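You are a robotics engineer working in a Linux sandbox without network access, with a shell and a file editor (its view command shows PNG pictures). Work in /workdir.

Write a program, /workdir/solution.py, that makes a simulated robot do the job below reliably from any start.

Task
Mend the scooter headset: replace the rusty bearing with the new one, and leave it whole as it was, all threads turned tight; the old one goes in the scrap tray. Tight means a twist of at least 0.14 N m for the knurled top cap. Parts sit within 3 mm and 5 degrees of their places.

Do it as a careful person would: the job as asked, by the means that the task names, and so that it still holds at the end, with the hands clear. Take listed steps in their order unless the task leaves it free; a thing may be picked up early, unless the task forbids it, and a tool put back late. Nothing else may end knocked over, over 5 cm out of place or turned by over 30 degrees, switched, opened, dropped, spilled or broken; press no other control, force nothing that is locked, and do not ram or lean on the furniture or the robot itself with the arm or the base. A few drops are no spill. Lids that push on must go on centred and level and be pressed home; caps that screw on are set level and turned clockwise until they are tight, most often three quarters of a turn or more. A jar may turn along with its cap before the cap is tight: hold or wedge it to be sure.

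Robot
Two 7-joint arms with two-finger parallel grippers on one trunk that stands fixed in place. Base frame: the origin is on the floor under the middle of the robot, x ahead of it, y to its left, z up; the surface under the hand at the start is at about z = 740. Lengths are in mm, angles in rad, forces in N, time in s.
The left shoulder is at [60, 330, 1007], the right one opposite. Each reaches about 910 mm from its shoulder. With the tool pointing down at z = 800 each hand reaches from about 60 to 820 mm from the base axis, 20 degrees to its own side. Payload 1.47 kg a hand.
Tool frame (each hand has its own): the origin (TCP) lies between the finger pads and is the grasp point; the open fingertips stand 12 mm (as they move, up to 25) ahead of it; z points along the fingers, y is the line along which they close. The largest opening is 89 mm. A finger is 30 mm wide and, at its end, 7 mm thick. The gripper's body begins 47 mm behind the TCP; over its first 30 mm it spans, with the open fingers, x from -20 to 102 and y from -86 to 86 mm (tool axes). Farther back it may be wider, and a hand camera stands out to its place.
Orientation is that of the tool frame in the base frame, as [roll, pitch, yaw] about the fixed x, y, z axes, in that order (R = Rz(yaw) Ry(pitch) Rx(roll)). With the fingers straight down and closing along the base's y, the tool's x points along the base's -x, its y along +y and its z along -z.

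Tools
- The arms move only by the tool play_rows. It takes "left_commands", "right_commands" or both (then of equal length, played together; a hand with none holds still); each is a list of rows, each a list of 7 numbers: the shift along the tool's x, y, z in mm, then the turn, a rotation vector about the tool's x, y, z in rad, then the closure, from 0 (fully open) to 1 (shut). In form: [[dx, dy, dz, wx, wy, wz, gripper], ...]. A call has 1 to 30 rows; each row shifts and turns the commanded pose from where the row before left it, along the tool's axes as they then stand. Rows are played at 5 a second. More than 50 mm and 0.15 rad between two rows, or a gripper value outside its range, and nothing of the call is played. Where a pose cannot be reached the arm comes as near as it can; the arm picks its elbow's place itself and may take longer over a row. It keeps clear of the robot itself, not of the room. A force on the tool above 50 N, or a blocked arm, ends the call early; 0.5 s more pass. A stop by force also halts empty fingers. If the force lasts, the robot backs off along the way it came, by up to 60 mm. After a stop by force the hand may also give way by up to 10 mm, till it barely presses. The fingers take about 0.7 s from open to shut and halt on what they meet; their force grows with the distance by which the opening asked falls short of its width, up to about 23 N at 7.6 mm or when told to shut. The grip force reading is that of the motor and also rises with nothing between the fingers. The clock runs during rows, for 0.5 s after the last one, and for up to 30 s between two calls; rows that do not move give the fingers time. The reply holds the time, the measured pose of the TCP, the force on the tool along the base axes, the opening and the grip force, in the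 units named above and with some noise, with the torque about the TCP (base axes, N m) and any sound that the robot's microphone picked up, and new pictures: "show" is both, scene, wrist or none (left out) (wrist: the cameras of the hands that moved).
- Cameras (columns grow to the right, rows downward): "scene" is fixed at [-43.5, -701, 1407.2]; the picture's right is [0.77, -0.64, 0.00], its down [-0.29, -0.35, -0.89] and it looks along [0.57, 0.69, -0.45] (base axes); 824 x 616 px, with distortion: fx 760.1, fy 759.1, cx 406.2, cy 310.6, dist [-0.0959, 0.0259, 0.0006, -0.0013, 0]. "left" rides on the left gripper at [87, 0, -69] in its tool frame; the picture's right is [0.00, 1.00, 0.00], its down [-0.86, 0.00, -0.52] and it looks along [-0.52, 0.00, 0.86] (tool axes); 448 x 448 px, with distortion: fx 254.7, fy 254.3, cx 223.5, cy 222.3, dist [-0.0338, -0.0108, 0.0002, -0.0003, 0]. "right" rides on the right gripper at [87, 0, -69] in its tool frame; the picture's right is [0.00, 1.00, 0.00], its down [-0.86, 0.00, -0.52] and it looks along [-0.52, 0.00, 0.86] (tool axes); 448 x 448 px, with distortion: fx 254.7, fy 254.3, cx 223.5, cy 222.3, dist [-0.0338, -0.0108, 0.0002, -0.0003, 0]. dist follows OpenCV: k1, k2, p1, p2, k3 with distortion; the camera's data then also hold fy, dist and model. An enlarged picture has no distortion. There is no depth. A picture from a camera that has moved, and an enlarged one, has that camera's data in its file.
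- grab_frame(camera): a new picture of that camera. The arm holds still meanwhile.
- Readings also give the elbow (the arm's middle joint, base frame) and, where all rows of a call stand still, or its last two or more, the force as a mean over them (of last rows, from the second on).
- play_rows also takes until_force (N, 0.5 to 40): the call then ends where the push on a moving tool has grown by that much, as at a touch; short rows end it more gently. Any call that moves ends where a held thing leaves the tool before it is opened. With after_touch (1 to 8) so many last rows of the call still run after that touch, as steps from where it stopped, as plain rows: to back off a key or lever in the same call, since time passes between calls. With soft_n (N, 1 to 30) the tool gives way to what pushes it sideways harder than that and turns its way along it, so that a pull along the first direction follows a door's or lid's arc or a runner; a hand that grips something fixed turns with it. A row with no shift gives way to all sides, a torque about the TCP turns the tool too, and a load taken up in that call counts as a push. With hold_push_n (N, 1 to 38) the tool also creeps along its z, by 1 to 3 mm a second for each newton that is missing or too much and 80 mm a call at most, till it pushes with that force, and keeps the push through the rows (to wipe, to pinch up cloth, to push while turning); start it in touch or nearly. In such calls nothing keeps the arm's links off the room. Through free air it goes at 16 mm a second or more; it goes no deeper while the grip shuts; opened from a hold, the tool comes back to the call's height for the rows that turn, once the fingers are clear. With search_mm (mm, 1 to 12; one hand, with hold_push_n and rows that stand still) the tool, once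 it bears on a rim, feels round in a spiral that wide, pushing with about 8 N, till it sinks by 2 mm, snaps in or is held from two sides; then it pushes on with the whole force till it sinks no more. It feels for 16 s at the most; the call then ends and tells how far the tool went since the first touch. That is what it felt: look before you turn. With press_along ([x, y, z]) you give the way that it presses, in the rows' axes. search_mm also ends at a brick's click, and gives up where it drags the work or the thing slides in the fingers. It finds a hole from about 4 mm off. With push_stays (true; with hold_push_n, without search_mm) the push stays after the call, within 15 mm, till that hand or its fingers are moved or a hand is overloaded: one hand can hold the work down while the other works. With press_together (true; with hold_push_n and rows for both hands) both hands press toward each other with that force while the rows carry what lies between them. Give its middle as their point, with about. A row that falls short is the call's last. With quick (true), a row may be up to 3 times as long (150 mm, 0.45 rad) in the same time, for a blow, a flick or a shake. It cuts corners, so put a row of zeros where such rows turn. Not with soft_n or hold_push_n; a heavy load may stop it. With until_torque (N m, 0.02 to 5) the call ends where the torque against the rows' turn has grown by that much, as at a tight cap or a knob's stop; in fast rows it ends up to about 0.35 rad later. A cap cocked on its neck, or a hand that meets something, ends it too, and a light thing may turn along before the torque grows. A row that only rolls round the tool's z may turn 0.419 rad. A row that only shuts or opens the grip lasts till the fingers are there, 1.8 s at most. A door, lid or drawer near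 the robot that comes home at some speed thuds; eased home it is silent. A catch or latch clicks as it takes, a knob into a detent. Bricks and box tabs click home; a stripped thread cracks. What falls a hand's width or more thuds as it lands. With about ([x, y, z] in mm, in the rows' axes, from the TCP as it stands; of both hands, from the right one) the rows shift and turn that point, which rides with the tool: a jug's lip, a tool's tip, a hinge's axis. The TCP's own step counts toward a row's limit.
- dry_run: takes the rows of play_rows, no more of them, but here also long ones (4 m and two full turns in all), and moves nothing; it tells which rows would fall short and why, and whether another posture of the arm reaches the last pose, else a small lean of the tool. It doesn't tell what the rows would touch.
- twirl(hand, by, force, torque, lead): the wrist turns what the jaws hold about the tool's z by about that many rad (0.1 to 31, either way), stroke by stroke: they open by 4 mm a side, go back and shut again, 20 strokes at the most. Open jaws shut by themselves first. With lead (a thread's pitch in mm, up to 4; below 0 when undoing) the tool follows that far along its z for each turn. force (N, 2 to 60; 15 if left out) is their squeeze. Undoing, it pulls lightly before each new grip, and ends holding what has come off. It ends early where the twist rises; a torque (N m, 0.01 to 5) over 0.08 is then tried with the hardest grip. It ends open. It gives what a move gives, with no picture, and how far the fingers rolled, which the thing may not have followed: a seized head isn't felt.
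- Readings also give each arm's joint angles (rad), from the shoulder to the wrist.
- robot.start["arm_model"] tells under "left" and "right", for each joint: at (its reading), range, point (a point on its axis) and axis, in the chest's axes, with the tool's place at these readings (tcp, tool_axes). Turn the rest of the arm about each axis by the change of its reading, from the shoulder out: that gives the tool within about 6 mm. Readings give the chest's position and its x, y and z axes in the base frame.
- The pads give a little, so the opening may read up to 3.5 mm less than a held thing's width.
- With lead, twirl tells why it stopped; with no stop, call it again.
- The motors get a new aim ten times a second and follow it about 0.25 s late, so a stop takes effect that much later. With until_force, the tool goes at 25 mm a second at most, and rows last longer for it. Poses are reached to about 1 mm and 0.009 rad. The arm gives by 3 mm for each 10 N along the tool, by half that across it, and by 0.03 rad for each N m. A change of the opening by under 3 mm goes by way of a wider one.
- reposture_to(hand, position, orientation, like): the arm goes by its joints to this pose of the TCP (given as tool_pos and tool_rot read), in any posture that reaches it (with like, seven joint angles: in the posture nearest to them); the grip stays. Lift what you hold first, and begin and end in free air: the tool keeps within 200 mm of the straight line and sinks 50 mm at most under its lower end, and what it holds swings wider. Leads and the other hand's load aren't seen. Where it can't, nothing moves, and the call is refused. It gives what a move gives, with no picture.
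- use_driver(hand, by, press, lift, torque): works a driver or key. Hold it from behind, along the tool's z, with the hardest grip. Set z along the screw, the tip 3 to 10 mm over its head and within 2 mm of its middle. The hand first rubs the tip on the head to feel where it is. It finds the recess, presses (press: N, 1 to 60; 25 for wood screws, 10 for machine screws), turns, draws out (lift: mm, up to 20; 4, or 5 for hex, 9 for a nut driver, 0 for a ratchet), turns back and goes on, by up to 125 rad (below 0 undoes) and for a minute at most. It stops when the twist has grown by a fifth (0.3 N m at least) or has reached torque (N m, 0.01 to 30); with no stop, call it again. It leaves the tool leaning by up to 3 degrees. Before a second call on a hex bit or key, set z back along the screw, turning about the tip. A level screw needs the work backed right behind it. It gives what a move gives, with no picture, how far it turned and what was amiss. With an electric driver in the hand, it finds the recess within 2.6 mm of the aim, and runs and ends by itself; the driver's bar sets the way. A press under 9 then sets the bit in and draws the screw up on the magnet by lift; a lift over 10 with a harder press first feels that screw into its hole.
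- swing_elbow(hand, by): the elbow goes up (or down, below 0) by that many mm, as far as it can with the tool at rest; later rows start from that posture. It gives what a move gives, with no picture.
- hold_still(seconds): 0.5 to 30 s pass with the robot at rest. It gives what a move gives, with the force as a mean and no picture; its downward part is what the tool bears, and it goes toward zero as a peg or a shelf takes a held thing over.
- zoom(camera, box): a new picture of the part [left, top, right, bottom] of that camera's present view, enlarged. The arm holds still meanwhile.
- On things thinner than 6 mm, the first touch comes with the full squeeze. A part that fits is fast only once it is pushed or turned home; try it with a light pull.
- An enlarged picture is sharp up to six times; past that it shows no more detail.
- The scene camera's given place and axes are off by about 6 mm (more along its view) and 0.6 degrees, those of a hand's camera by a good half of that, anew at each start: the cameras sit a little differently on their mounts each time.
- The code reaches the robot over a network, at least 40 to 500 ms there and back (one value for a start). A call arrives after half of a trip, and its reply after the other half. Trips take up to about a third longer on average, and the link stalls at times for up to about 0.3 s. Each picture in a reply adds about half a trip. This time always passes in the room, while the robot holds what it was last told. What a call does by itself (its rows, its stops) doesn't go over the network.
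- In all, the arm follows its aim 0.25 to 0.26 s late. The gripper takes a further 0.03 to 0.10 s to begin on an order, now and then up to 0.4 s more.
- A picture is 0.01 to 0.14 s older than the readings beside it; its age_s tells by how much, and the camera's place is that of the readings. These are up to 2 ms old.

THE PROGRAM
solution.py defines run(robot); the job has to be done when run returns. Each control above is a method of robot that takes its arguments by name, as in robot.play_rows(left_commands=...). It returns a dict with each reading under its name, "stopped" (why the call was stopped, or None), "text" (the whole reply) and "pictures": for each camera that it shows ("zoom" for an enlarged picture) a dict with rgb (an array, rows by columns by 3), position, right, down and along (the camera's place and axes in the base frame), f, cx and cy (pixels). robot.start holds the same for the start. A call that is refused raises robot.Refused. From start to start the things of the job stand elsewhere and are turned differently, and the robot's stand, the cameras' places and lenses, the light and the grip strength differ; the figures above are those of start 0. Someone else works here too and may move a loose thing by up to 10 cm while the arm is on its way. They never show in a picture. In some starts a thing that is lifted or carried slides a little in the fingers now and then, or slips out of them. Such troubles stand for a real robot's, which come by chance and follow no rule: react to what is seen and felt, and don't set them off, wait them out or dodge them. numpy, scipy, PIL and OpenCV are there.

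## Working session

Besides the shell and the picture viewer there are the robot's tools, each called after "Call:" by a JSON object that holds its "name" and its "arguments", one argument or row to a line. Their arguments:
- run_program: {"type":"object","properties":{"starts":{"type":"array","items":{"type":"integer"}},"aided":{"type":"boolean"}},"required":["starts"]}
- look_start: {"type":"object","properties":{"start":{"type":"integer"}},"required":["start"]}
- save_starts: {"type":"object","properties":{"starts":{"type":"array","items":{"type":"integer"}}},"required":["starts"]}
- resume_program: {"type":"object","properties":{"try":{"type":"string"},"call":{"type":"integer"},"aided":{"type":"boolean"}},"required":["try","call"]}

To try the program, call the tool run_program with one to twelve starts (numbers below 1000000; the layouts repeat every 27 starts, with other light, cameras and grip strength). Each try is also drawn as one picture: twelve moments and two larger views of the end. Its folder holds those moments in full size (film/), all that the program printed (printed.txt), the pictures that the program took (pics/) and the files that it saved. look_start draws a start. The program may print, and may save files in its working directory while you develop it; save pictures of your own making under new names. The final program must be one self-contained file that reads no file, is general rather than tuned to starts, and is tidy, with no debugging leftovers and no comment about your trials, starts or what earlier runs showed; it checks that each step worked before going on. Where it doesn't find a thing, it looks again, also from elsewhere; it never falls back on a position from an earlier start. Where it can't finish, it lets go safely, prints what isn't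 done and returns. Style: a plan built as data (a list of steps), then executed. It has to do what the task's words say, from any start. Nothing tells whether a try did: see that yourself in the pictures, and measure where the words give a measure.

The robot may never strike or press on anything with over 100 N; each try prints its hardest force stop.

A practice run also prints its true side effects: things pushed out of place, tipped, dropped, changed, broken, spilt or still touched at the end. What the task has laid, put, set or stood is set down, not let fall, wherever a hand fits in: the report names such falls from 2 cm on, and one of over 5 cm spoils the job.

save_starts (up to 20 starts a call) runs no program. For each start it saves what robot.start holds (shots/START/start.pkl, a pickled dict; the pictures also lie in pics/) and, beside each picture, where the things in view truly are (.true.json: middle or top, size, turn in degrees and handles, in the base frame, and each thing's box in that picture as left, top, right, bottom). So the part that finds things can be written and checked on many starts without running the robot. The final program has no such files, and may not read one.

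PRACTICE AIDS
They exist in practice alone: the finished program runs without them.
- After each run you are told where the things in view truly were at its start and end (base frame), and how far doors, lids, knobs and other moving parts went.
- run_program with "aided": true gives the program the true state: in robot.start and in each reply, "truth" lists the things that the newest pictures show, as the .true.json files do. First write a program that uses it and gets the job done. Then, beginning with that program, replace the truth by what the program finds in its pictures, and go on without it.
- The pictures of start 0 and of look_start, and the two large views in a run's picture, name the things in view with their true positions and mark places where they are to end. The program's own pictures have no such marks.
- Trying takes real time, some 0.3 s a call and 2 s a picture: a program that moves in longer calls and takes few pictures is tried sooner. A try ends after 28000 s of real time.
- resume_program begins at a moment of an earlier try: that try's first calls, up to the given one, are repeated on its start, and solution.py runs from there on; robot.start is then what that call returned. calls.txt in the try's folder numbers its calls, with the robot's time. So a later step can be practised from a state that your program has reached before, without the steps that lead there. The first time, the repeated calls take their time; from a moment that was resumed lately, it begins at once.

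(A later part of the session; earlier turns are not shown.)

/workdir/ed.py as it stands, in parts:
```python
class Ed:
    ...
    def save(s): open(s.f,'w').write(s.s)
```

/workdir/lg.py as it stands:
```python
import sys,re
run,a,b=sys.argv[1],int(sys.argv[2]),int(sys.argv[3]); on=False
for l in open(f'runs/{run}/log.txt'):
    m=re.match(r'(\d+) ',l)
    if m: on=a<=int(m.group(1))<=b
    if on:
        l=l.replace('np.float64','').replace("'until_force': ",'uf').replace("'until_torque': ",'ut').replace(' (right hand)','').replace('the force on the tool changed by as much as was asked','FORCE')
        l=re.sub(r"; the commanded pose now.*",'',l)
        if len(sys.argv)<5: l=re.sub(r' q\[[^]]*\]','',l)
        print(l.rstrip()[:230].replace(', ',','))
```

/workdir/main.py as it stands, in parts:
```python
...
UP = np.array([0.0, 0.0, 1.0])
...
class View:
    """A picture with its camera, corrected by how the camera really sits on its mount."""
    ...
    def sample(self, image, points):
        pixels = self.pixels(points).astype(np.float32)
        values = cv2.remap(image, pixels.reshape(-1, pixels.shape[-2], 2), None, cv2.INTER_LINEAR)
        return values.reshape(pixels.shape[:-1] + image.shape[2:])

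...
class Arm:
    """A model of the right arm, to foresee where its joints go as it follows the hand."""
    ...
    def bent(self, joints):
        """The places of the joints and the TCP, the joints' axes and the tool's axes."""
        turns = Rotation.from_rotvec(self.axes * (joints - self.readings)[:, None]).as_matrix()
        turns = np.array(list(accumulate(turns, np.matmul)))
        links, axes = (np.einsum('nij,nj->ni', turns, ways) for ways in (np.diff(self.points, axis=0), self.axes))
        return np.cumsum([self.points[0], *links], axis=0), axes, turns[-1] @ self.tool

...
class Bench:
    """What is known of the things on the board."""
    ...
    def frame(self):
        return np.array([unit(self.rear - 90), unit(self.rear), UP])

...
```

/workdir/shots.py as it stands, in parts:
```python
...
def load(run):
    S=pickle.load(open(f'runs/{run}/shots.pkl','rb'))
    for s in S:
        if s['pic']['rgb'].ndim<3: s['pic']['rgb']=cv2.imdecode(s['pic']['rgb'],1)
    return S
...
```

Call:
{"name": "run_program", "arguments": {
  "starts": [300,301]
}}

```text
start 300: the program ran to its end; ended at 976 s after 576 calls; force stops 0; side effects: none; picture: runs/025_start300/film.png
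truly, at the start (base frame, mm): new bearing middle [461.0, 116.0, 766.0], turned -90.0 degrees; black dust cover middle [621.0, -34.0, 993.0], turned -90.0 degrees; gold headset spacer middle [621.0, -34.0, 1004.0], turned -90.0 degrees; purple headset spacer middle [621.0, -34.0, 1013.0], turned -90.0 degrees; orange bar clamp middle [621.0, -39.0, 1038.0], turned -90.0 degrees; knurled top cap middle [621.0, -34.0, 1059.0], turned -90.0 degrees; rusty bearing middle [621.0, -34.0, 981.0], turned -90.0 degrees; scrap tray top [606.0, 176.0, 756.0], turned 90.0 degrees
truly, at the end (base frame, mm): new bearing middle [622.0, -33.0, 981.0], turned -90.0 degrees; black dust cover middle [622.0, -33.0, 993.0], turned -92.0 degrees; gold headset spacer middle [622.0, -33.0, 1003.0], turned -91.0 degrees; purple headset spacer middle [622.0, -33.0, 1013.0], turned -91.0 degrees; orange bar clamp middle [622.0, -39.0, 1038.0], turned -91.0 degrees; knurled top cap middle [622.0, -33.0, 1059.0], turned 23.0 degrees; rusty bearing middle [609.0, 177.0, 760.0], turned -170.0 degrees; scrap tray top [606.0, 177.0, 756.0], turned 90.0 degrees; teal scooter middle [621.0, -243.0, 906.0], turned -90.0 degrees
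The headset is mended.

start 301: the program ran to its end; ended at 1260 s after 635 calls; force stops 0; side effects: none; picture: runs/025_start301/film.png
truly, at the start (base frame, mm): new bearing middle [461.0, 116.0, 766.0], turned -90.0 degrees; black dust cover middle [621.0, -34.0, 993.0], turned -90.0 degrees; gold headset spacer middle [621.0, -34.0, 1004.0], turned -90.0 degrees; purple headset spacer middle [621.0, -34.0, 1013.0], turned -90.0 degrees; orange bar clamp middle [621.0, -39.0, 1038.0], turned -90.0 degrees; knurled top cap middle [621.0, -34.0, 1059.0], turned -90.0 degrees; rusty bearing middle [621.0, -34.0, 981.0], turned -90.0 degrees; scrap tray top [606.0, 176.0, 756.0], turned 90.0 degrees
truly, at the end (base frame, mm): new bearing middle [620.0, -34.0, 981.0], turned -97.0 degrees; black dust cover middle [620.0, -34.0, 993.0], turned -12.0 degrees; gold headset spacer middle [620.0, -33.0, 1003.0], turned -91.0 degrees; purple headset spacer middle [620.0, -34.0, 1013.0], turned -89.0 degrees; orange bar clamp middle [620.0, -39.0, 1038.0], turned -90.0 degrees; knurled top cap middle [620.0, -34.0, 1059.0], turned 21.0 degrees; rusty bearing middle [606.0, 177.0, 760.0], turned -169.0 degrees; scrap tray top [606.0, 176.0, 756.0], turned 90.0 degrees; teal scooter middle [620.0, -244.0, 906.0], turned -90.0 degrees
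The headset is mended.
```

```bash
cd /workdir; cmp main.py solution.py && echo same
```

```text
same
```

View /workdir/runs/025_start301/film.png

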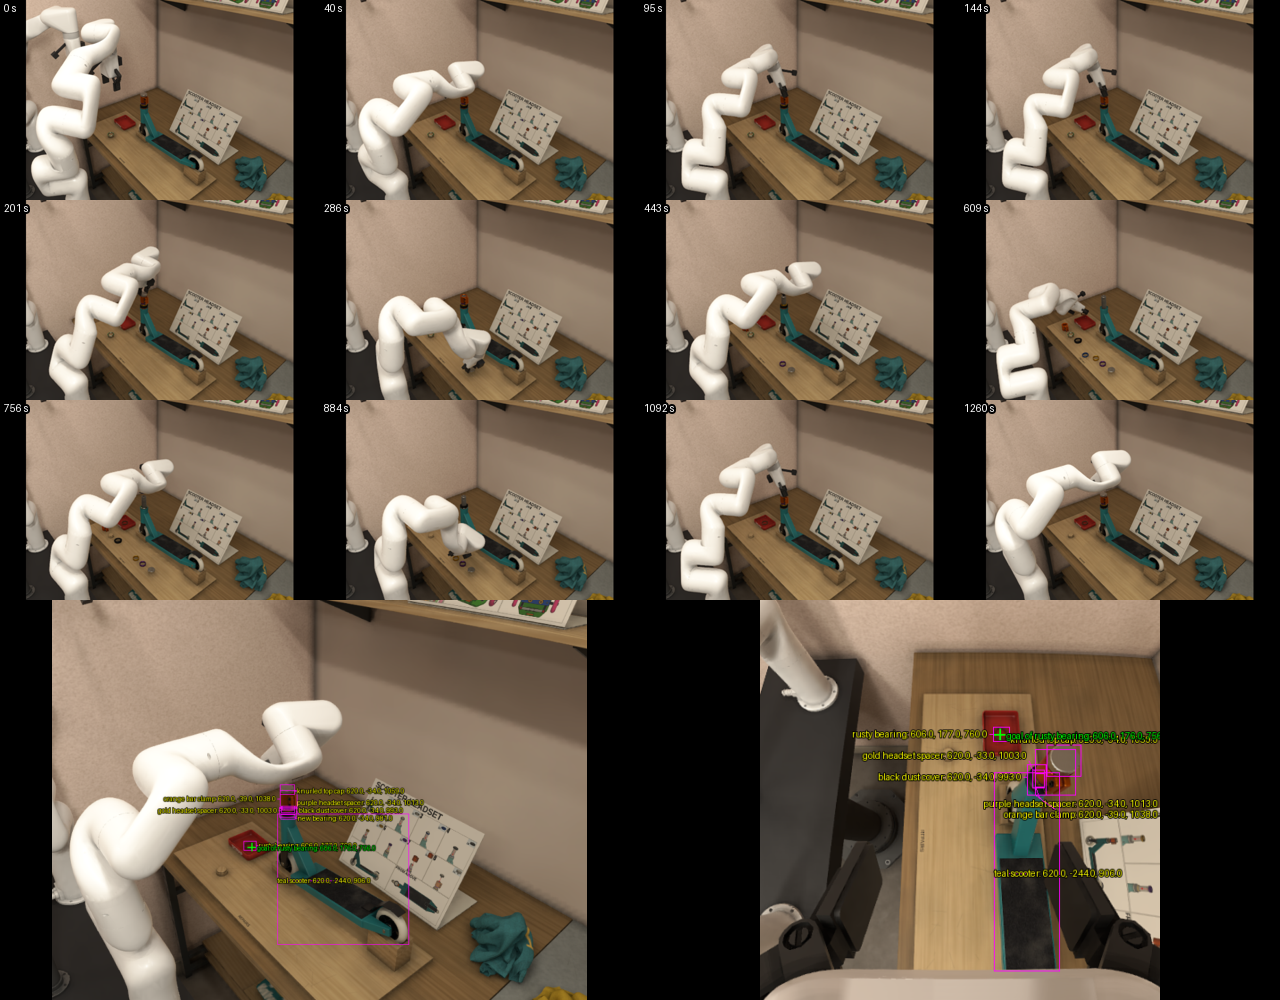

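```bash
cd /workdir; grep -n "forearm" runs/024_start104/log.txt | head -3 | cut -c1-600; n=$(grep -m1 "forearm" runs/024_start104/log.txt | cut -d' ' -f1); python3 lg.py 024_start104 $((n-8)) $((n+4)) q; python3 - <<'E'
import pickle,numpy as np
from main import *
S=pickle.load(open('shots/0/start.pkl','rb')); a=Arm(S)
np.set_printoptions(suppress=True,precision=1)
print(S['arm_model']['right'])
E
```

```text
556:450 t778.7 lay_down:rusty<pick_up:rusty 15 {'until_force': 2.5} p[461.9, -56.5, 795.2] h65.3 w42.1 F[-0.8, 0.1, 0.6] T-0.01 q[0.19, 0.87, -0.04, 2.4, -0.95, -1.33, -0.11, 314, -284, 1154] ['the right forearm leant on something, up to 56 N', 'hardest press of base, trunk or arm so far: 55 N', 'stops so far: 1', 'stopped in row 13 (right hand): the arm was blocked (forearm on something outside); the commanded pose is now the measured one']
558:!!! the arm was stopped (stopped in row 13 (right hand): the arm was blocked (forearm on something outside); the commanded pose is now the measured one)
562:455 t786.3 lay_down:rusty<recover:rusty 15 {'until_force': 2.5} p[465.0, -57.4, 781.5] h65.2 w42.1 F[-1.0, -0.4, -0.1] T0.0 q[0.18, 0.91, -0.03, 2.38, -0.94, -1.32, -0.13, 321, -284, 1148] ['the right forearm leant on something, up to 54 N', 'hardest press of base, trunk or arm so far: 55 N', 'stops so far: 2', 'stopped in row 14 (right hand): the arm was blocked (forearm on something outside); the commanded pose is now the measured one']
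442 t762.6 go<pick_up:rusty 26  p[546.3,88.4,816.2] h51.9 w88.8 F[0.16,-0.04,-0.09] T-0.01 q[0.47,0.88,0.12,2.1,-0.36,-1.03,-0.02,290,-209,1154]
      option (437,[41.5,70.0,0.0,18.0],[560.0,106.3,771.4],52,[-0.0,-0.0,-35.0],70) cpu 0.1
443 t764.2 pick_up:rusty<take:rusty 3  p[546.3,88.4,816.2] h51.9 w59.7 F[0.05,0.1,-0.29] T-0.02 q[0.47,0.88,0.12,2.1,-0.36,-1.03,-0.02,290,-209,1154]
444 t766.6 close_on:rusty<pick_up:rusty 6 {uf7} p[545.1,89.0,779.3] h51.9 w59.7 F[-0.31,-0.37,0.15] T0.0 q[0.48,1.0,0.11,2.04,-0.35,-1.08,-0.06,301,-197,1122]
445 t767.9 close_on:rusty<pick_up:rusty 3  p[545.9,88.4,779.4] h51.9 w59.7 F[0.1,0.11,-0.04] T0.0 q[0.48,1.0,0.11,2.04,-0.35,-1.08,-0.06,301,-196,1123]
446 t769.5 close_on:rusty<pick_up:rusty 3  p[545.8,88.5,779.2] h52.0 w42.1 F[0.08,0.18,-0.1] T0.0 q[0.48,1.0,0.11,2.04,-0.35,-1.08,-0.06,302,-199,1122]
447 t772.1 pick_up:rusty<take:rusty 10 {uf12} p[545.9,88.0,814.2] h52.0 w42.1 F[-0.1,-0.12,-0.32] T-0.03 q[0.47,0.88,0.12,2.1,-0.35,-1.04,-0.04,292,-207,1151]
449 t774.9 go<lay_down:rusty 9  p[461.3,-57.5,809.9] h65.5 w42.1 F[0.16,-0.11,-0.88] T0.02 q[0.19,0.81,-0.05,2.43,-0.97,-1.3,-0.06,305,-283,1170]
      option (11,[41.5,70.0,0.0,18.0],[469.8,-36.5,764.3],66,[-0.0,-0.0,-37.0],None) cpu 0.3
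450 t778.7 lay_down:rusty<pick_up:rusty 15 {uf2.5} p[461.9,-56.5,795.2] h65.3 w42.1 F[-0.8,0.1,0.6] T-0.01 q[0.19,0.87,-0.04,2.4,-0.95,-1.33,-0.11,314,-284,1154] ['the right forearm leant on something,up to 56 N','h
451 t779.7 lay_down:rusty<pick_up:rusty 2  p[461.9,-56.3,795.0] h65.4 w42.1 F[-0.02,0.05,-0.12] T-0.01 q[0.19,0.87,-0.04,2.4,-0.95,-1.33,-0.11,314,-284,1154] ['hardest press of base,trunk or arm so far: 55 N','stops
!!! the arm was stopped (stopped in row 13: the arm was blocked (forearm on something outside); the commanded pose is now the measured one)
452 t780.9 recover 3  p[461.9,-56.4,795.1] h65.3 w42.1 F[0.12,0.01,-0.2] T0.01 q[0.19,0.87,-0.04,2.4,-0.95,-1.33,-0.11,314,-284,1154] ['hardest press of base,trunk or arm so far: 55 N','stops so far: 1']
454 t783.0 go<lay_down:rusty 5  p[460.9,-57.4,809.3] h65.8 w42.1 F[-0.04,-0.16,-0.04] T0.01 q[0.18,0.82,-0.04,2.42,-0.98,-1.3,-0.06,307,-288,1172] ['hardest press of base,trunk or arm so far: 55 N','stops so far: 1'
      option (11,[41.5,70.0,0.0,18.0],[469.8,-36.5,764.3],66,[-0.0,-0.0,-37.0],None) cpu 0.3
{'at': [0.61488, -0.14992, 0.02618, 1.50727, 0.00401, 1.78408, -2.50001], 'range': [[-3.05433, 3.05433], [-2.02458, 2.05949], [-3.05433, 3.05433], [-0.05236, 3.15905], [-3.05433, 3.05433], [-1.65806, 3.10669], [-3.05433, 3.05433]], 'point': [[60.0, -330.0, 0.0], [60.0, -330.0, 0.0], [24.2, -355.2, 289.7], [65.8, -324.2, 297.6], [320.7, -133.5, 445.8], [320.7, -133.5, 445.8], [381.6, -88.0, 348.8]], 'axis': [[0.0, 0.0, 1.0], [-0.5768, 0.8169, 0.0], [-0.122, -0.0862, 0.9888], [-0.5978, 0.8017, -0.0039], [0.783, 0.5849, 0.2118], [-0.5984, 0.8012, -0.0001], [0.0001, 0.0, -1.0]], 'slides': [False, False, False, False, False, False, False], 'tcp': [381.6, -88.0, 199.0], 'tool_axes': [[-1.0, 0.0, -0.0001], [0.0, 1.0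, 0.0], [0.0001, 0.0, -1.0]]}
```

```bash
cd /workdir; grep -n "stopped\|blocked\|INJECT\|!!!" runs/024_start108/log.txt | cut -c1-420 | head -40
```

```text
64:41 t71.5 unscrew_cap<take:top 13 {'until_force': np.float64(5.25)} p[469.0, 19.5, 1088.6] h100.2 w37.8 F[-0.3, 3.0, 0.5] T0.03 q[0.39, 0.08, 0.19, 1.67, 0.32, 1.27, -1.24, 125, -293, 1294] ["stopped in row 4 (right hand): the force on the tool changed by as much as was asked; the commanded pose now lies on the row's line, as far along as the tool go"]
71:48 t89.4 unscrew_cap<take:top 13 {'until_force': np.float64(6.56)} p[468.9, 19.6, 1089.0] h100.0 w38.1 F[1.2, -0.1, -0.4] T0.02 q[0.38, 0.08, 0.2, 1.67, 0.32, 1.27, -1.24, 125, -292, 1294] ["stopped in row 5 (right hand): the force on the tool changed by as much as was asked; the commanded pose now lies on the row's line, as far along as the tool go"]
77:54 t105.6 unscrew_cap<take:top 13 {'until_force': np.float64(7.28)} p[470.1, 18.5, 1090.2] h100.1 w37.2 F[0.0, 2.3, 1.4] T0.0 q[0.36, 0.08, 0.23, 1.66, 0.32, 1.27, -1.24, 126, -290, 1295] ["stopped in row 5 (right hand): the force on the tool changed by as much as was asked; the commanded pose now lies on the row's line, as far along as the tool go"]
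83:60 t121.7 unscrew_cap<take:top 13 {'until_force': np.float64(7.11)} p[469.8, 19.4, 1090.1] h100.1 w37.5 F[-0.3, 2.3, 0.1] T-0.03 q[0.34, 0.08, 0.24, 1.66, 0.32, 1.27, -1.24, 126, -294, 1297] ["stopped in row 5 (right hand): the force on the tool changed by as much as was asked; the commanded pose now lies on the row's line, as far along as the tool go"]
89:66 t137.8 unscrew_cap<take:top 13 {'until_force': np.float64(5.35)} p[468.8, 18.5, 1088.9] h100.3 w37.8 F[0.7, 0.4, -0.7] T0.0 q[0.35, 0.07, 0.24, 1.68, 0.31, 1.26, -1.24, 123, -294, 1295] ["stopped in row 4 (right hand): the force on the tool changed by as much as was asked; the commanded pose now lies on the row's line, as far along as the tool go"]
95:72 t153.5 unscrew_cap<take:top 13 {'until_force': np.float64(6.03)} p[467.6, 19.7, 1089.9] h99.9 w37.7 F[-0.1, 2.8, 0.0] T-0.03 q[0.35, 0.07, 0.24, 1.68, 0.32, 1.26, -1.24, 121, -294, 1295] ["stopped in row 4 (right hand): the force on the tool changed by as much as was asked; the commanded pose now lies on the row's line, as far along as the tool go"]
102:79 t171.9 unscrew_cap<take:top 13 {'until_force': np.float64(7.3)} p[468.6, 20.2, 1091.5] h100.2 w37.3 F[0.5, 0.7, 0.7] T0.01 q[0.33, 0.08, 0.26, 1.66, 0.32, 1.27, -1.24, 126, -294, 1295] ["stopped in row 5 (right hand): the force on the tool changed by as much as was asked; the commanded pose now lies on the row's line, as far along as the tool go"]
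108:85 t188.1 unscrew_cap<take:top 13 {'until_force': np.float64(5.03)} p[468.5, 19.0, 1090.9] h100.4 w37.5 F[0.8, 3.4, -0.1] T-0.04 q[0.33, 0.08, 0.26, 1.66, 0.31, 1.27, -1.24, 124, -294, 1296] ["stopped in row 4 (right hand): the force on the tool changed by as much as was asked; the commanded pose now lies on the row's line, as far along as the tool go"]
114:91 t204.2 unscrew_cap<take:top 13 {'until_force': np.float64(6.37)} p[468.8, 19.0, 1090.4] h100.4 w38.0 F[0.5, 2.4, 0.3] T0.01 q[0.32, 0.08, 0.26, 1.67, 0.32, 1.27, -1.24, 125, -294, 1295] ["stopped in row 4 (right hand): the force on the tool changed by as much as was asked; the commanded pose now lies on the row's line, as far along as the tool go"]
120:97 t220.6 unscrew_cap<take:top 13 {'until_force': np.float64(5.17)} p[469.5, 18.2, 1091.5] h100.4 w37.2 F[0.5, -0.1, -0.4] T0.0 q[0.32, 0.08, 0.27, 1.66, 0.31, 1.28, -1.24, 128, -292, 1294] ["stopped in row 4 (right hand): the force on the tool changed by as much as was asked; the commanded pose now lies on the row's line, as far along as the tool go"]
126:103 t236.9 unscrew_cap<take:top 13 {'until_force': np.float64(7.26)} p[469.1, 19.1, 1092.0] h100.0 w37.7 F[0.9, 2.8, -1.0] T-0.02 q[0.31, 0.08, 0.27, 1.66, 0.31, 1.28, -1.23, 130, -297, 1297] ["stopped in row 5 (right hand): the force on the tool changed by as much as was asked; the commanded pose now lies on the row's line, as far along as the tool go"]
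132:109 t253.2 unscrew_cap<take:top 13 {'until_force': np.float64(5.62)} p[468.2, 19.4, 1090.9] h100.1 w38.0 F[0.4, 4.1, -0.6] T-0.06 q[0.32, 0.07, 0.27, 1.67, 0.32, 1.27, -1.24, 122, -295, 1295] ["stopped in row 3 (right hand): the force on the tool changed by as much as was asked; the commanded pose now lies on the row's line, as far along as the tool go"]
143:121 t285.5 lay_down:top<put_aside:top 20 {'until_force': 2.5} p[313.3, 273.8, 793.7] h91.2 w37.5 F[0.2, 0.0, -0.2] T0.01 q[0.93, 0.67, 0.24, 1.76, 0.04, 0.41, -0.52, 183, -143, 1205] ["stopped in row 14 (right hand): the force on the tool changed by as much as was asked; the commanded pose now lies on the row's line, as far along as the tool g"]
203:163 t361.2 lay_down:bar<put_aside:bar 20 {'until_force': 2.5} p[326.8, -256.4, 798.9] h91.1 w40.0 F[1.0, -1.1, 1.4] T0.0 q[0.5, -0.11, -0.74, 2.81, 0.94, 0.9, -2.61, 84, -356, 1302] ["stopped in row 12 (right hand): the force on the tool changed by as much as was asked; the commanded pose now lies on the row's line, as far along as the tool g"]
229:187 t409.0 lay_down:purple<put_aside:purple 20 {'until_force': 2.5} p[317.1, 85.2, 780.9] h91.3 w35.4 F[0.3, -0.3, 0.1] T0.0 q[0.86, 0.3, 0.06, 2.39, 1.97, 0.48, -2.55, 148, -224, 1273] ["stopped in row 19 (right hand): the force on the tool changed by as much as was asked; the commanded pose now lies on the row's line, as far along as the tool g"]
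253:209 t455.3 lay_down:gold<put_aside:gold 20 {'until_force': 2.5} p[327.7, -334.4, 780.6] h91.2 w35.3 F[-0.4, 0.1, 0.4] T-0.04 q[0.29, 0.12, -0.78, 2.68, 0.88, 1.07, -2.81, 140, -345, 1294] ["stopped in row 18 (right hand): the force on the tool changed by as much as was asked; the commanded pose now lies on the row's line, as far along as the tool g"]
284:240 t520.8 lay_down:dust<put_aside:dust 20 {'until_force': 2.5} p[320.9, -73.4, 780.8] h91.1 w47.7 F[-0.1, -1.2, 1.4] T0.01 q[0.55, 0.06, -0.04, 2.73, 1.68, 0.68, -2.62, 120, -294, 1296] ["stopped in row 18 (right hand): the force on the tool changed by as much as was asked; the commanded pose now lies on the row's line, as far along as the tool g"]
307:261 t567.6 lay_down:centring<put_aside:centring 20 {'until_force': 2.5} p[328.2, -394.6, 784.0] h91.4 w36.5 F[-0.7, 0.6, 0.1] T-0.01 q[-0.04, 0.2, -0.62, 2.55, 0.76, 1.17, -2.85, 159, -366, 1285] ["stopped in row 18 (right hand): the force on the tool changed by as much as was asked; the commanded pose now lies on the row's line, as far along as the tool g"]
335:284 t615.6 scrap:rusty 15 {'until_force': 2.5} p[444.4, 176.1, 787.7] h-9.8 w41.6 F[0.9, 0.4, 0.0] T0.03 q[-1.24, -1.06, 2.17, 1.77, 0.06, 0.5, 1.44, 10, -61, 1122] ["stopped in row 12 (right hand): the force on the tool changed by as much as was asked; the commanded pose now lies on the row's line, as far along as the tool g"]
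376:319 t681.5 thread_on:new<bring:new 20 {'until_force': 6} p[471.5, 11.0, 1009.4] h91.6 w40.8 F[0.1, -0.5, 0.0] T-0.03 q[0.28, -0.02, 0.18, 2.13, 0.96, 0.9, -1.71, 102, -306, 1301] ["stopped in row 19 (right hand): the force on the tool changed by as much as was asked; the commanded pose now lies on the row's line, as far along as the tool g"]
411:349 t735.4 thread_on:centring<bring:centring 11 {'until_force': 3.5} p[471.3, 9.2, 1085.4] h91.2 w36.7 F[-0.2, 0.0, -0.2] T0.01 q[0.44, -0.09, 0.0, 2.01, 0.86, 1.03, -1.54, 86, -317, 1302] ["stopped in row 6 (right hand): the force on the tool changed by as much as was asked; the commanded pose now lies on the row's line, as far along as the tool go"]
447:  INJECT call 380 dust cover at [140.4, -0.3, 296.0]
449:!!! the dust cover slipped in the fingers
489:411 t841.1 thread_on:dust<bring:dust 12 {'until_force': 3.5} p[471.8, 10.0, 1079.2] h91.8 w46.6 F[-0.6, -0.8, 1.0] T0.01 q[0.43, -0.07, 0.01, 2.01, 0.86, 1.03, -1.56, 89, -319, 1302] ["stopped in row 9 (right hand): the force on the tool changed by as much as was asked; the commanded pose now lies on the row's line, as far along as the tool go"]
528:443 t900.0 thread_on:gold<bring:gold 11 {'until_force': 3.5} p[471.1, 8.3, 1082.9] h91.7 w35.4 F[-0.4, 0.8, 0.6] T-0.01 q[0.6, -0.09, -0.15, 2.01, 0.84, 1.02, -1.54, 88, -321, 1302] ["stopped in row 6 (right hand): the force on the tool changed by as much as was asked; the commanded pose now lies on the row's line, as far along as the tool go"]
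563:  INJECT call 473 purple spacer at [140.7, 1.8, 85.0]
565:!!! the purple spacer slipped in the fingers
649:540 t1070.3 thread_on:bar<bring:bar 9 {'until_force': 6} p[471.0, 10.1, 1066.0] h90.5 w39.8 F[-0.8, -0.2, -0.7] T-0.01 q[0.63, -0.08, -0.18, 2.05, 0.86, 0.97, -1.56, 88, -319, 1302] ["stopped in row 8 (right hand): the force on the tool changed by as much as was asked; the commanded pose now lies on the row's line, as far along as the tool go"]
679:  INJECT call 567 top cap at [11.4, -49.9, 335.0]
681:!!! the top cap slipped in the fingers
845:682 t1336.5 go<pick_up:top 12  p[651.0, -296.3, 948.5] h219.2 w88.7 F[0.2, -2.1, 5.5] T0.02 q[-0.31, 0.18, 0.32, 2.06, 0.58, 0.51, 1.98, 161, -348, 1284] ['stops so far: 1, the hardest at 50 N', 'stopped in row 9 (right hand): the force on the tool passed its limit at 50 N (the readings are from after the stop); the commanded pose is now the measured one']
847:!!! the arm was stopped (stopped in row 9 (right hand): the force on the tool passed its limit at 50 N (the readings are from after the stop); the commanded pose is now the measured one)
1009:!!! the top cap is not to be found
1028:805 t1549.1 go<inspect 9  p[587.1, -185.5, 888.7] h61.5 w88.7 F[-3.92, -0.69, 6.58] T0.02 q[0.2, 0.19, -0.09, 2.21, 1.28, 0.66, -2.0, 165, -316, 1285] ['stops so far: 2, the hardest at 50 N', 'stopped in row 9 (right hand): the force on the tool passed its limit at 50 N (the readings are from after the stop); the commanded pose is now the measured one']
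1030:!!! the arm was stopped (stopped in row 9 (right hand): the force on the tool passed its limit at 50 N (the readings are from after the stop); the commanded pose is now the measured one)
1171:!!! the top cap is not to be found
1209:927 t1757.0 go<inspect 8  p[625.2, -123.7, 885.4] h4.3 w88.7 F[0.13, -1.23, 1.99] T0.01 q[0.99, 0.51, -0.56, 1.79, 2.73, -0.22, -2.25, 185, -190, 1240] ['the right forearm leant on something, up to 17 N', 'stops so far: 3, the hardest at 50 N', 'stopped in row 7 (right hand): the arm was blocked; the commanded pose is now the measured one']
1211:!!! the arm was stopped (stopped in row 7 (right hand): the arm was blocked; the commanded pose is now the measured one)
```

```bash
cd /workdir; python3 - <<'E'
import pickle,numpy as np
from main import *
S=pickle.load(open('shots/0/start.pkl','rb')); a=Arm(S)
np.set_printoptions(suppress=True,precision=1)
for q in ([0.19,0.87,-0.04,2.4,-0.95,-1.33,-0.11],[0.18,0.91,-0.03,2.38,-0.94,-1.32,-0.13],[0.48,1.0,0.11,2.04,-0.35,-1.08,-0.06],[-0.31, 0.18, 0.32, 2.06, 0.58, 0.51, 1.98],[0.2, 0.19, -0.09, 2.21, 1.28, 0.66, -2.0],[0.99, 0.51, -0.56, 1.79, 2.73, -0.22, -2.25]):
    P,X,R=a.bent(np.array(q)); print(q); print(P[3:]); print('cam',P[-1]+R@[87,0,-69],'z',R[:,2])
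E
grep "forearm" runs/024_start104/log.txt | grep -v '^!!!' | cut -c1-200 | awk '{print $1,$7,$8,$9,$10}' ; python3 lg.py 024_start108 672 684 | tail -22; python3 lg.py 024_start108 800 806 | tail; python3 lg.py 024_start108 922 928 | tail
```

```text
[0.19, 0.87, -0.04, 2.4, -0.95, -1.33, -0.11]
[[ 313.4 -283.4 1155.6]
 [ 347.8 -288.6  806.2]
 [ 347.8 -288.6  806.2]
 [ 403.  -185.5  845.3]
 [ 462.1  -57.3  795.5]]
cam [445.5 -89.4 900.5] z [ 0.4  0.9 -0.3]
[0.18, 0.91, -0.03, 2.38, -0.94, -1.32, -0.13]
[[ 319.5 -284.4 1145.2]
 [ 346.5 -288.4  795.1]
 [ 346.5 -288.4  795.1]
 [ 403.8 -185.8  832.1]
 [ 463.3  -58.6  779.9]]
cam [447.3 -89.1 885.5] z [ 0.4  0.8 -0.3]
[0.48, 1.0, 0.11, 2.04, -0.35, -1.08, -0.06]
[[ 301.  -198.  1121.2]
 [ 381.9 -113.8  790. ]
 [ 381.9 -113.8  790. ]
 [ 457.5  -23.7  826.8]
 [ 543.8   86.7  773.9]]
cam [522.6  60.3 879.7] z [ 0.6  0.7 -0.4]
[-0.31, 0.18, 0.32, 2.06, 0.58, 0.51, 1.98]
[[ 161.6 -345.2 1286.1]
 [ 479.5 -335.3 1137.4]
 [ 479.5 -335.3 1137.4]
 [ 585.5 -341.6 1074.8]
 [ 651.  -294.   948.7]]
cam [ 565.4 -363.9  959.9] z [ 0.4  0.3 -0.8]
[0.2, 0.19, -0.09, 2.21, 1.28, 0.66, -2.0]
[[ 165.4 -313.4 1284.6]
 [ 452.5 -284.7 1084.6]
 [ 452.5 -284.7 1084.6]
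 [ 535.7 -277.5  993.9]
 [ 586.3 -185.1  887.4]]
cam [ 591.9 -173.   997.7] z [ 0.3  0.6 -0.7]
[0.99, 0.51, -0.56, 1.79, 2.73, -0.22, -2.25]
[[ 183.  -193.3 1240.8]
 [ 481.7  -78.2 1096.5]
 [ 481.7  -78.2 1096.5]
 [ 520.2 -133.8  993.5]
 [ 625.6 -125.3  887.3]]
cam [ 638.6 -125.5  997.5] z [ 0.7  0.1 -0.7]
450 p[461.9, -56.5, 795.2] h65.3
455 p[465.0, -57.4, 781.5] h65.2
456 781.5] h65.2 w42.1 F[-0.2,
457 781.5] h65.2 w42.1 F[-0.07,
459 808.5] h65.5 w42.1 F[-0.04,
460 p[463.0, -59.7, 793.0] h65.3
465 p[461.7, -57.5, 794.1] h65.6
470 p[461.4, -56.5, 792.9] h65.5
475 p[461.5, -58.1, 794.1] h65.4
480 p[461.0, -56.7, 795.5] h65.4
485 p[462.2, -57.4, 794.1] h65.7
490 p[461.7, -56.1, 795.8] h65.7
495 p[460.9, -57.4, 795.8] h65.8
500 p[462.1, -58.2, 796.9] h65.4
672 t1310.1 locate:top<_told:top 3  p[630.9,-309.0,807.5] h229.5 w88.7 F[-0.08,-0.06,-0.13] T0.0
674 t1317.6 go<inspect 30  p[615.5,-348.0,1096.1] h32.8 w88.7 F[-0.2,0.4,-0.1] T0.02
675 t1320.9 go<inspect 12  p[604.1,-356.8,883.2] h61.1 w88.7 F[0.13,0.19,-0.2] T0.01
      option (76,[88.7,45.0,-15.0,0.0],[605.0,-361.3,865.7],61,[0.0,0.0,0.0],None) cpu 0.1
676 PIC 100 inspect<locate:top
      spots top cap [657.1,-295.9,765.7]
      make_out top cap [650.4,-287.4,758.7] axis[0.9,-0.5,-0.0] lugsFalse sure False
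678 t1324.8 go<inspect 7  p[608.0,-371.0,964.8] h61.5 w88.7 F[-0.06,-0.08,-0.16] T0.01
      option (108,[88.7,45.0,-15.0,0.0],[604.8,-370.8,945.7],61,[0.0,0.0,0.0],None) cpu 0.1
679 PIC 101 inspect<locate:top
      spots top cap [655.4,-294.4,765.7] [669.4,-258.4,765.7]
      make_out top cap [649.3,-281.9,758.7] axis[0.9,-0.3,-0.0] lugsFalse sure False
    locate 671-679 top cap [-173.1,302.2,7.0] tilt 90 sure False; miss [179.3,-299.9,-315.3] {'size': [38.0,38.0,26.0],'tilt': 88,'foot_top_z': [1048.0,1101.0]}
681 t1333.5 go<pick_up:top 30  p[639.2,-296.5,1100.7] h234.1 w88.7 F[-0.8,-0.3,0.0] T-0.01
682 t1336.5 go<pick_up:top 12  p[651.0,-296.3,948.5] h219.2 w88.7 F[0.2,-2.1,5.5] T0.02 ['stops so far: 1,the hardest at 50 N','stopped in row 9: the force on the tool passed its limit at 50 N (the readings are from after th
683 t1337.8 go<pick_up:top 2  p[650.0,-296.2,948.7] h219.3 w88.7 F[-0.59,-1.5,3.17] T0.01 ['stops so far: 1,the hardest at 50 N']
!!! the arm was stopped (stopped in row 9: the force on the tool passed its limit at 50 N (the readings are from after the stop); the commanded pose is now the measured one)
684 t1339.3 recover 3  p[650.0,-296.1,948.7] h219.3 w88.7 F[-0.59,-1.72,3.5] T0.0 ['stops so far: 1,the hardest at 50 N']
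800 PIC 136 inspect<likely_places:top
      spots top cap [809.3,-173.9,773.7] [585.3,-186.9,773.7] [684.3,-291.9,773.7]
802 t1545.2 go<inspect 8  p[594.8,-304.1,964.8] h31.1 w88.7 F[-0.16,-0.39,0.28] T-0.01 ['stops so far: 1,the hardest at 50 N']
      option (162,[88.7,45.0,-15.0,0.0],[592.7,-305.9,945.7],31,[0.0,0.0,0.0],None) cpu 0.1
803 PIC 137 inspect<locate:top
      spots top cap
      make_out None
805 t1549.1 go<inspect 9  p[587.1,-185.5,888.7] h61.5 w88.7 F[-3.92,-0.69,6.58] T0.02 ['stops so far: 2,the hardest at 50 N','stopped in row 9: the force on the tool passed its limit at 50 N (the readings are from after the 
806 t1550.4 go<inspect 2  p[587.3,-185.8,889.2] h61.5 w88.7 F[-0.25,-0.23,-0.29] T-0.06 ['stops so far: 2,the hardest at 50 N']
!!! the arm was stopped (stopped in row 9: the force on the tool passed its limit at 50 N (the readings are from after the stop); the commanded pose is now the measured one)
922 PIC 172 inspect<likely_places:top
      spots top cap [616.5,-241.3,773.7] [813.5,-102.3,773.7] [679.5,-286.3,773.7]
924 t1753.2 go<inspect 9  p[620.1,-238.2,882.0] h31.4 w88.7 F[-0.22,-0.06,-0.36] T0.0 ['stops so far: 2,the hardest at 50 N']
      option (58,[88.7,45.0,-15.0,0.0],[616.5,-241.3,865.7],31,[0.0,0.0,0.0],None) cpu 0.1
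925 PIC 173 inspect<locate:top
      spots top cap [641.5,-267.3,765.7]
      make_out None
927 t1757.0 go<inspect 8  p[625.2,-123.7,885.4] h4.3 w88.7 F[0.13,-1.23,1.99] T0.01 ['the right forearm leant on something,up to 17 N','stops so far: 3,the hardest at 50 N','stopped in row 7: the arm was blocked; the comma
928 t1758.4 go<inspect 2  p[624.9,-122.6,885.6] h4.4 w88.7 F[-0.01,0.16,-0.24] T-0.04 ['stops so far: 3,the hardest at 50 N']
!!! the arm was stopped (stopped in row 7: the arm was blocked; the commanded pose is now the measured one)
```

View /workdir/runs/024_start104/film.png

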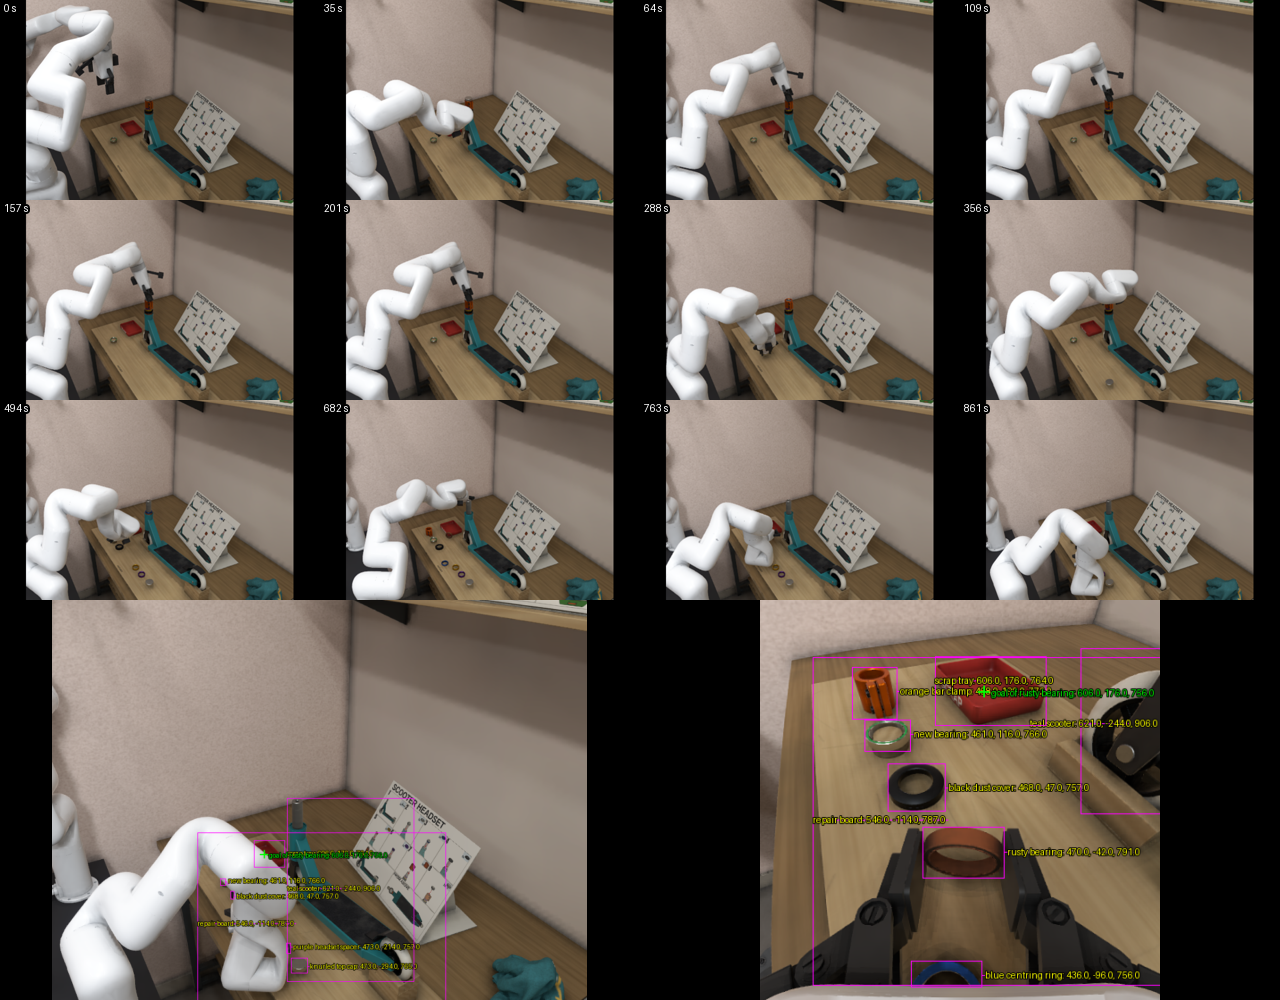

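```bash
cd /workdir; cat > t20.py <<'E'
import pickle,json,glob,sys
from main import *
from PIL import Image,ImageDraw
tiles=[]
for s in eval(sys.argv[1]):
    S=pickle.load(open(f'shots/{s}/start.pkl','rb')); v=View(S['pictures']['scene'])
    T=[t for f in glob.glob(f'shots/{s}/pics/*scene.true.json') for t in (lambda j:j if isinstance(j,list) else j.get('things',j))(json.load(open(f)))]
    c=[t for t in T if 'cap' in t['name']][0]['centre']; b=Bench(np.array([c[0],c[1],1057.]))
    side,back=np.meshgrid(np.arange(300,-500,-2.),np.arange(-600,800,2.),indexing='xy')
    P=b.top*[1,1,0]+side[...,None]*b.frame[0]+back[...,None]*b.frame[1]+740*UP
    im=(v.sample(v.rgb,P)*255).astype(np.uint8); im=Image.fromarray(im); d=ImageDraw.Draw(im)
    for sd in (200,100,0,-100,-200,-300): x=(300-sd)/2; d.line([x,0,x,700],fill=(0,255,0) if sd else (255,0,0)); d.text((x+2,2),str(sd))
    for bk in range(-400,800,200): y=(bk+600)/2; d.line([0,y,400,y],fill=(0,255,255)); d.text((2,y),str(bk))
    d.text((100,30),f'{s} {c}'); tiles.append(np.array(im))
Image.fromarray(np.hstack(tiles)).save('view/a.png')
E
python3 t20.py "[0,1,11,3]"
```

```text
(no output)
```

View /workdir/view/a.png

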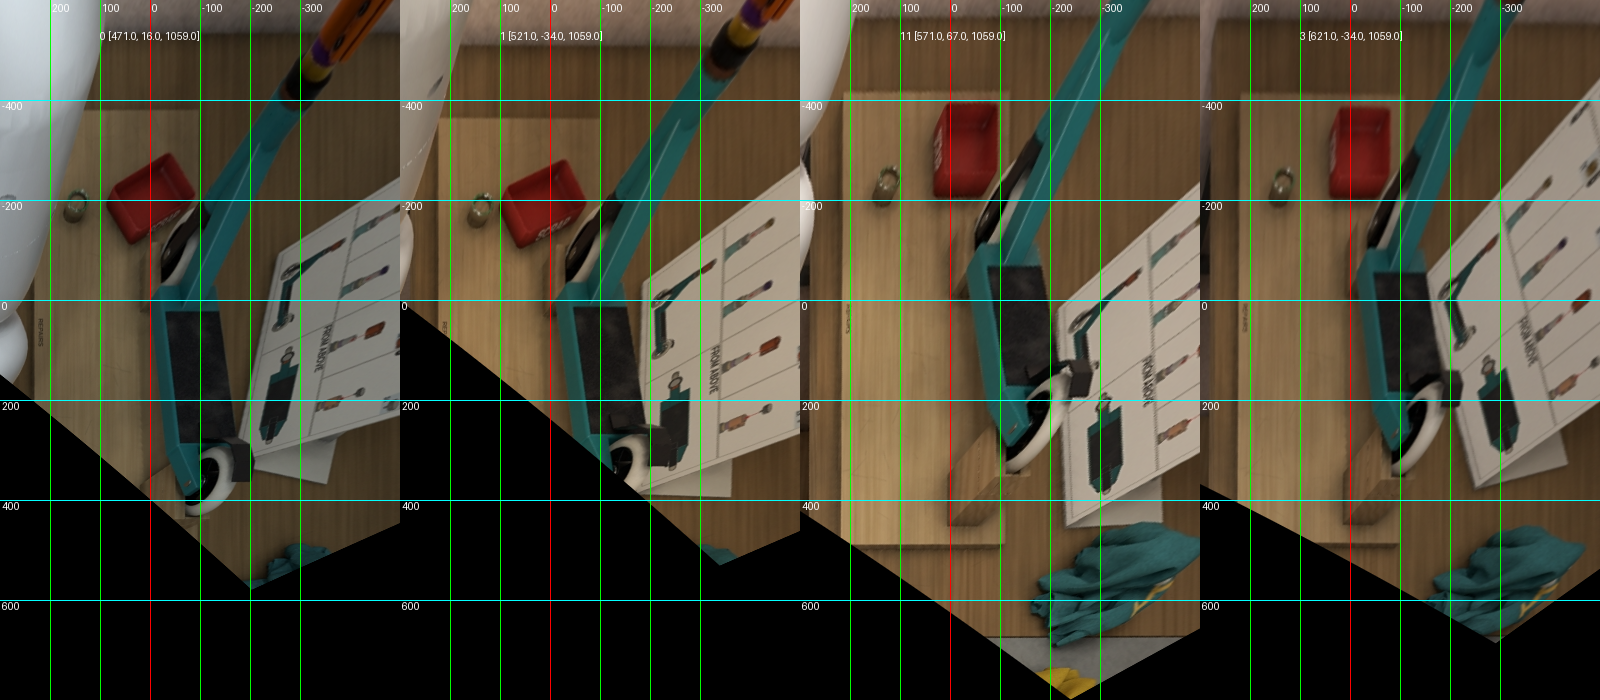

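```bash
cd /workdir; python3 lg.py 024_start108 562 600 | cut -c1-200; grep -n "locate.*bar clamp" runs/024_start102/log.txt | cut -c1-200
```

```text
562 t1107.4 pick_up:top<take:top 10 {uf12} p[311.7,275.1,828.4] h90.1 w37.8 F[0.1,-0.14,-0.35] T0.03
563 PIC 73 see_in_hand:top<take:top
      fit_circles [310.06,272.2,813.01] d[-1.7,0.0,1.9] share 0.44
565 t1111.8 go<bring:top 11  p[330.1,14.1,828.9] h91.5 w37.8 F[-0.61,-0.13,-0.44] T0.02
  INJECT call 567 top cap at [11.4,-49.9,335.0]
567 t1118.1 go<bring:top 20  p[470.8,19.7,1116.7] h40.2 w0.0 F[-0.37,0.19,2.02] T0.0
!!! the top cap slipped in the fingers
568 t1119.7 recover 3  p[470.9,19.6,1116.7] h40.2 w0.0 F[-0.32,0.17,3.85] T0.0
569 t1121.8 leave_headset<recover:top 3  p[470.9,19.6,1113.9] h40.2 w66.2 F[-0.33,-0.1,0.72] T-0.04
570 t1123.4 leave_headset<recover:top 3  p[471.0,19.6,1115.1] h40.2 w66.2 F[0.21,-0.27,0.06] T-0.01
572 t1127.2 go<look_at_headset:top 12  p[468.5,8.1,1129.3] h91.2 w66.2 F[0.01,0.14,0.23] T-0.01
573 PIC 74 look_at_headset:top<note_loss:top
      fit_circles [469.45,12.42,1079.26] d[0.5,-3.6,7.6] share 0.33
574 t1129.7 locate:top<_told:top 3  p[468.5,8.0,1129.4] h91.2 w88.9 F[-0.13,-0.02,0.03] T-0.01
576 t1132.2 go<inspect 5  p[469.1,17.4,1142.4] h91.5 w88.9 F[-0.01,0.07,-0.06] T-0.02
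      option (16,[88.9,45.0,-15.0,0.0],[469.0,16.0,1123.7],91,[0.0,0.0,0.0],None) cpu 0.1
577 PIC 75 inspect<locate:top
      spots top cap [470.0,12.0,1083.7]
      fit_circles [469.41,12.62,1087.4] d[-0.5,1.5,3.7] share 0.30
      make_out top cap [469.3,12.1,1076.7] axis[0.0,0.0,1.0] lugsFalse sure False
    locate 573-577 top cap [-0.3,3.9,325.0] tilt 0 sure False; miss [1.3,0.1,8.7] {'size': [38.0,38.0,26.0],'tilt': 35,'foot_top_z': [1045.0,1092.0]}
579 t1136.1 go<pick_up:top 8  p[470.5,15.3,1136.5] h90.1 w88.9 F[-0.15,0.29,0.2] T0.01
      option (400,[38.0,20.0,-12.0,18.0],[469.3,12.1,1074.2],90,[-0.0,-0.0,-35.0],20) cpu 0.3
580 t1137.8 pick_up:top<take:top 3  p[470.5,15.2,1136.5] h90.1 w56.2 F[0.13,0.0,0.04] T0.0
581 t1140.5 close_on:top<pick_up:top 6 {uf7} p[468.4,15.8,1101.0] h90.1 w56.2 F[-0.01,0.13,-0.17] T0.03
582 t1142.1 close_on:top<pick_up:top 3  p[468.8,15.7,1100.7] h89.6 w56.2 F[0.27,-0.3,-0.12] T-0.02
583 t1143.6 close_on:top<pick_up:top 3  p[468.9,15.8,1100.7] h90.1 w56.2 F[0.13,0.1,-0.29] T-0.02
584 t1145.1 close_on:top<pick_up:top 3  p[469.3,14.9,1101.2] h90.1 w56.2 F[0.21,0.03,0.1] T-0.01
585 t1147.0 close_on:top<pick_up:top 3  p[470.5,15.0,1109.9] h90.1 w18.0 F[0.47,-0.12,7.29] T0.01
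586 t1149.8 pick_up:top<take:top 3  p[470.7,14.6,1113.5] h90.0 w55.5 F[-0.04,0.11,0.08] T0.02
587 t1151.6 pick_up:top<take:top 4  p[468.5,15.4,1122.6] h90.0 w55.5 F[-0.25,0.13,0.29] T0.05
588 t1153.3 locate:top<_told:top 3  p[468.4,15.3,1122.5] h90.0 w88.8 F[0.09,-0.06,-0.19] T-0.02
590 t1156.4 go<inspect 8  p[469.9,13.3,1144.7] h91.2 w88.8 F[0.18,-0.2,-0.18] T-0.01
      option (16,[88.8,45.0,-15.0,0.0],[469.3,12.1,1123.7],91,[0.0,0.0,0.0],None) cpu 0.1
591 PIC 76 inspect<locate:top
      spots top cap
      make_out None
593 t1161.0 go<inspect 12  p[472.9,-73.7,940.2] h91.2 w88.8 F[-0.03,-0.03,-0.32] T-0.01
      option (95,[88.8,45.0,-15.0,0.0],[471.6,-79.9,921.7],91,[0.0,0.0,0.0],None) cpu 0.1
594 PIC 77 inspect<likely_places:top
      spots top cap [421.3,-93.9,773.7] [408.3,117.1,773.7] [507.3,127.1,773.7]
596 t1167.0 go<inspect 19  p[240.0,-102.7,1065.3] h1.5 w88.8 F[-0.17,-0.2,-0.56] T-0.01
      option (192,[88.8,45.0,-15.0,0.0],[239.3,-98.2,1047.7],1,[0.0,0.0,0.0],None) cpu 0.1
597 PIC 78 inspect<locate:top
      spots top cap
      make_out None
599 t1173.2 go<inspect 16  p[409.9,118.4,843.5] h1.6 w88.8 F[0.24,-0.11,-0.17] T0.01
      option (43,[88.8,45.0,-15.0,0.0],[408.3,117.1,821.7],1,[0.0,0.0,0.0],None) cpu 0.1
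600 PIC 79 inspect<locate:top
      spots top cap
      make_out None
329:    locate 254-258 bar clamp [150.9, 219.6, 20.0] tilt 0 sure True; miss [1.5, 7.2, -1.3] {'size': [53.0, 40.0, 40.0], 'tilt': 0, 'foot_top_z': [752.0, 792.0]}
784:    locate 625-635 bar clamp [65.6, 238.2, 20.0] tilt 90 sure False; miss [-1.8, 3.0, -1.3] {'size': [53.0, 40.0, 40.0], 'tilt': 0, 'foot_top_z': [752.0, 792.0]}
797:    locate 641-645 bar clamp [63.8, 235.7, 20.0] tilt 90 sure False; miss [1.0, 0.5, -1.3] {'size': [53.0, 40.0, 40.0], 'tilt': 0, 'foot_top_z': [752.0, 792.0]}
813:    locate 651-659 bar clamp [63.8, 235.1, 20.0] tilt 90 sure False; miss [0.9, 1.1, -1.3] {'size': [53.0, 40.0, 40.0], 'tilt': 0, 'foot_top_z': [752.0, 792.0]}
843:    locate 674-685 bar clamp [145.4, -16.8, 20.0] tilt 90 sure False; miss [1.3, 6.7, 0.7] {'size': [53.0, 40.0, 40.0], 'tilt': 90, 'foot_top_z': [743.0, 798.0]}
865:    locate 700-704 bar clamp [152.5, -2.2, 20.0] tilt 90 sure False; miss [-3.8, 1.0, 0.7] {'size': [53.0, 40.0, 40.0], 'tilt': 90, 'foot_top_z': [743.0, 798.0]}
896:    locate 718-729 bar clamp [150.2, -8.2, 20.0] tilt 0 sure True; miss [1.5, 7.1, -1.3] {'size': [53.0, 40.0, 40.0], 'tilt': 0, 'foot_top_z': [752.0, 792.0]}
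```

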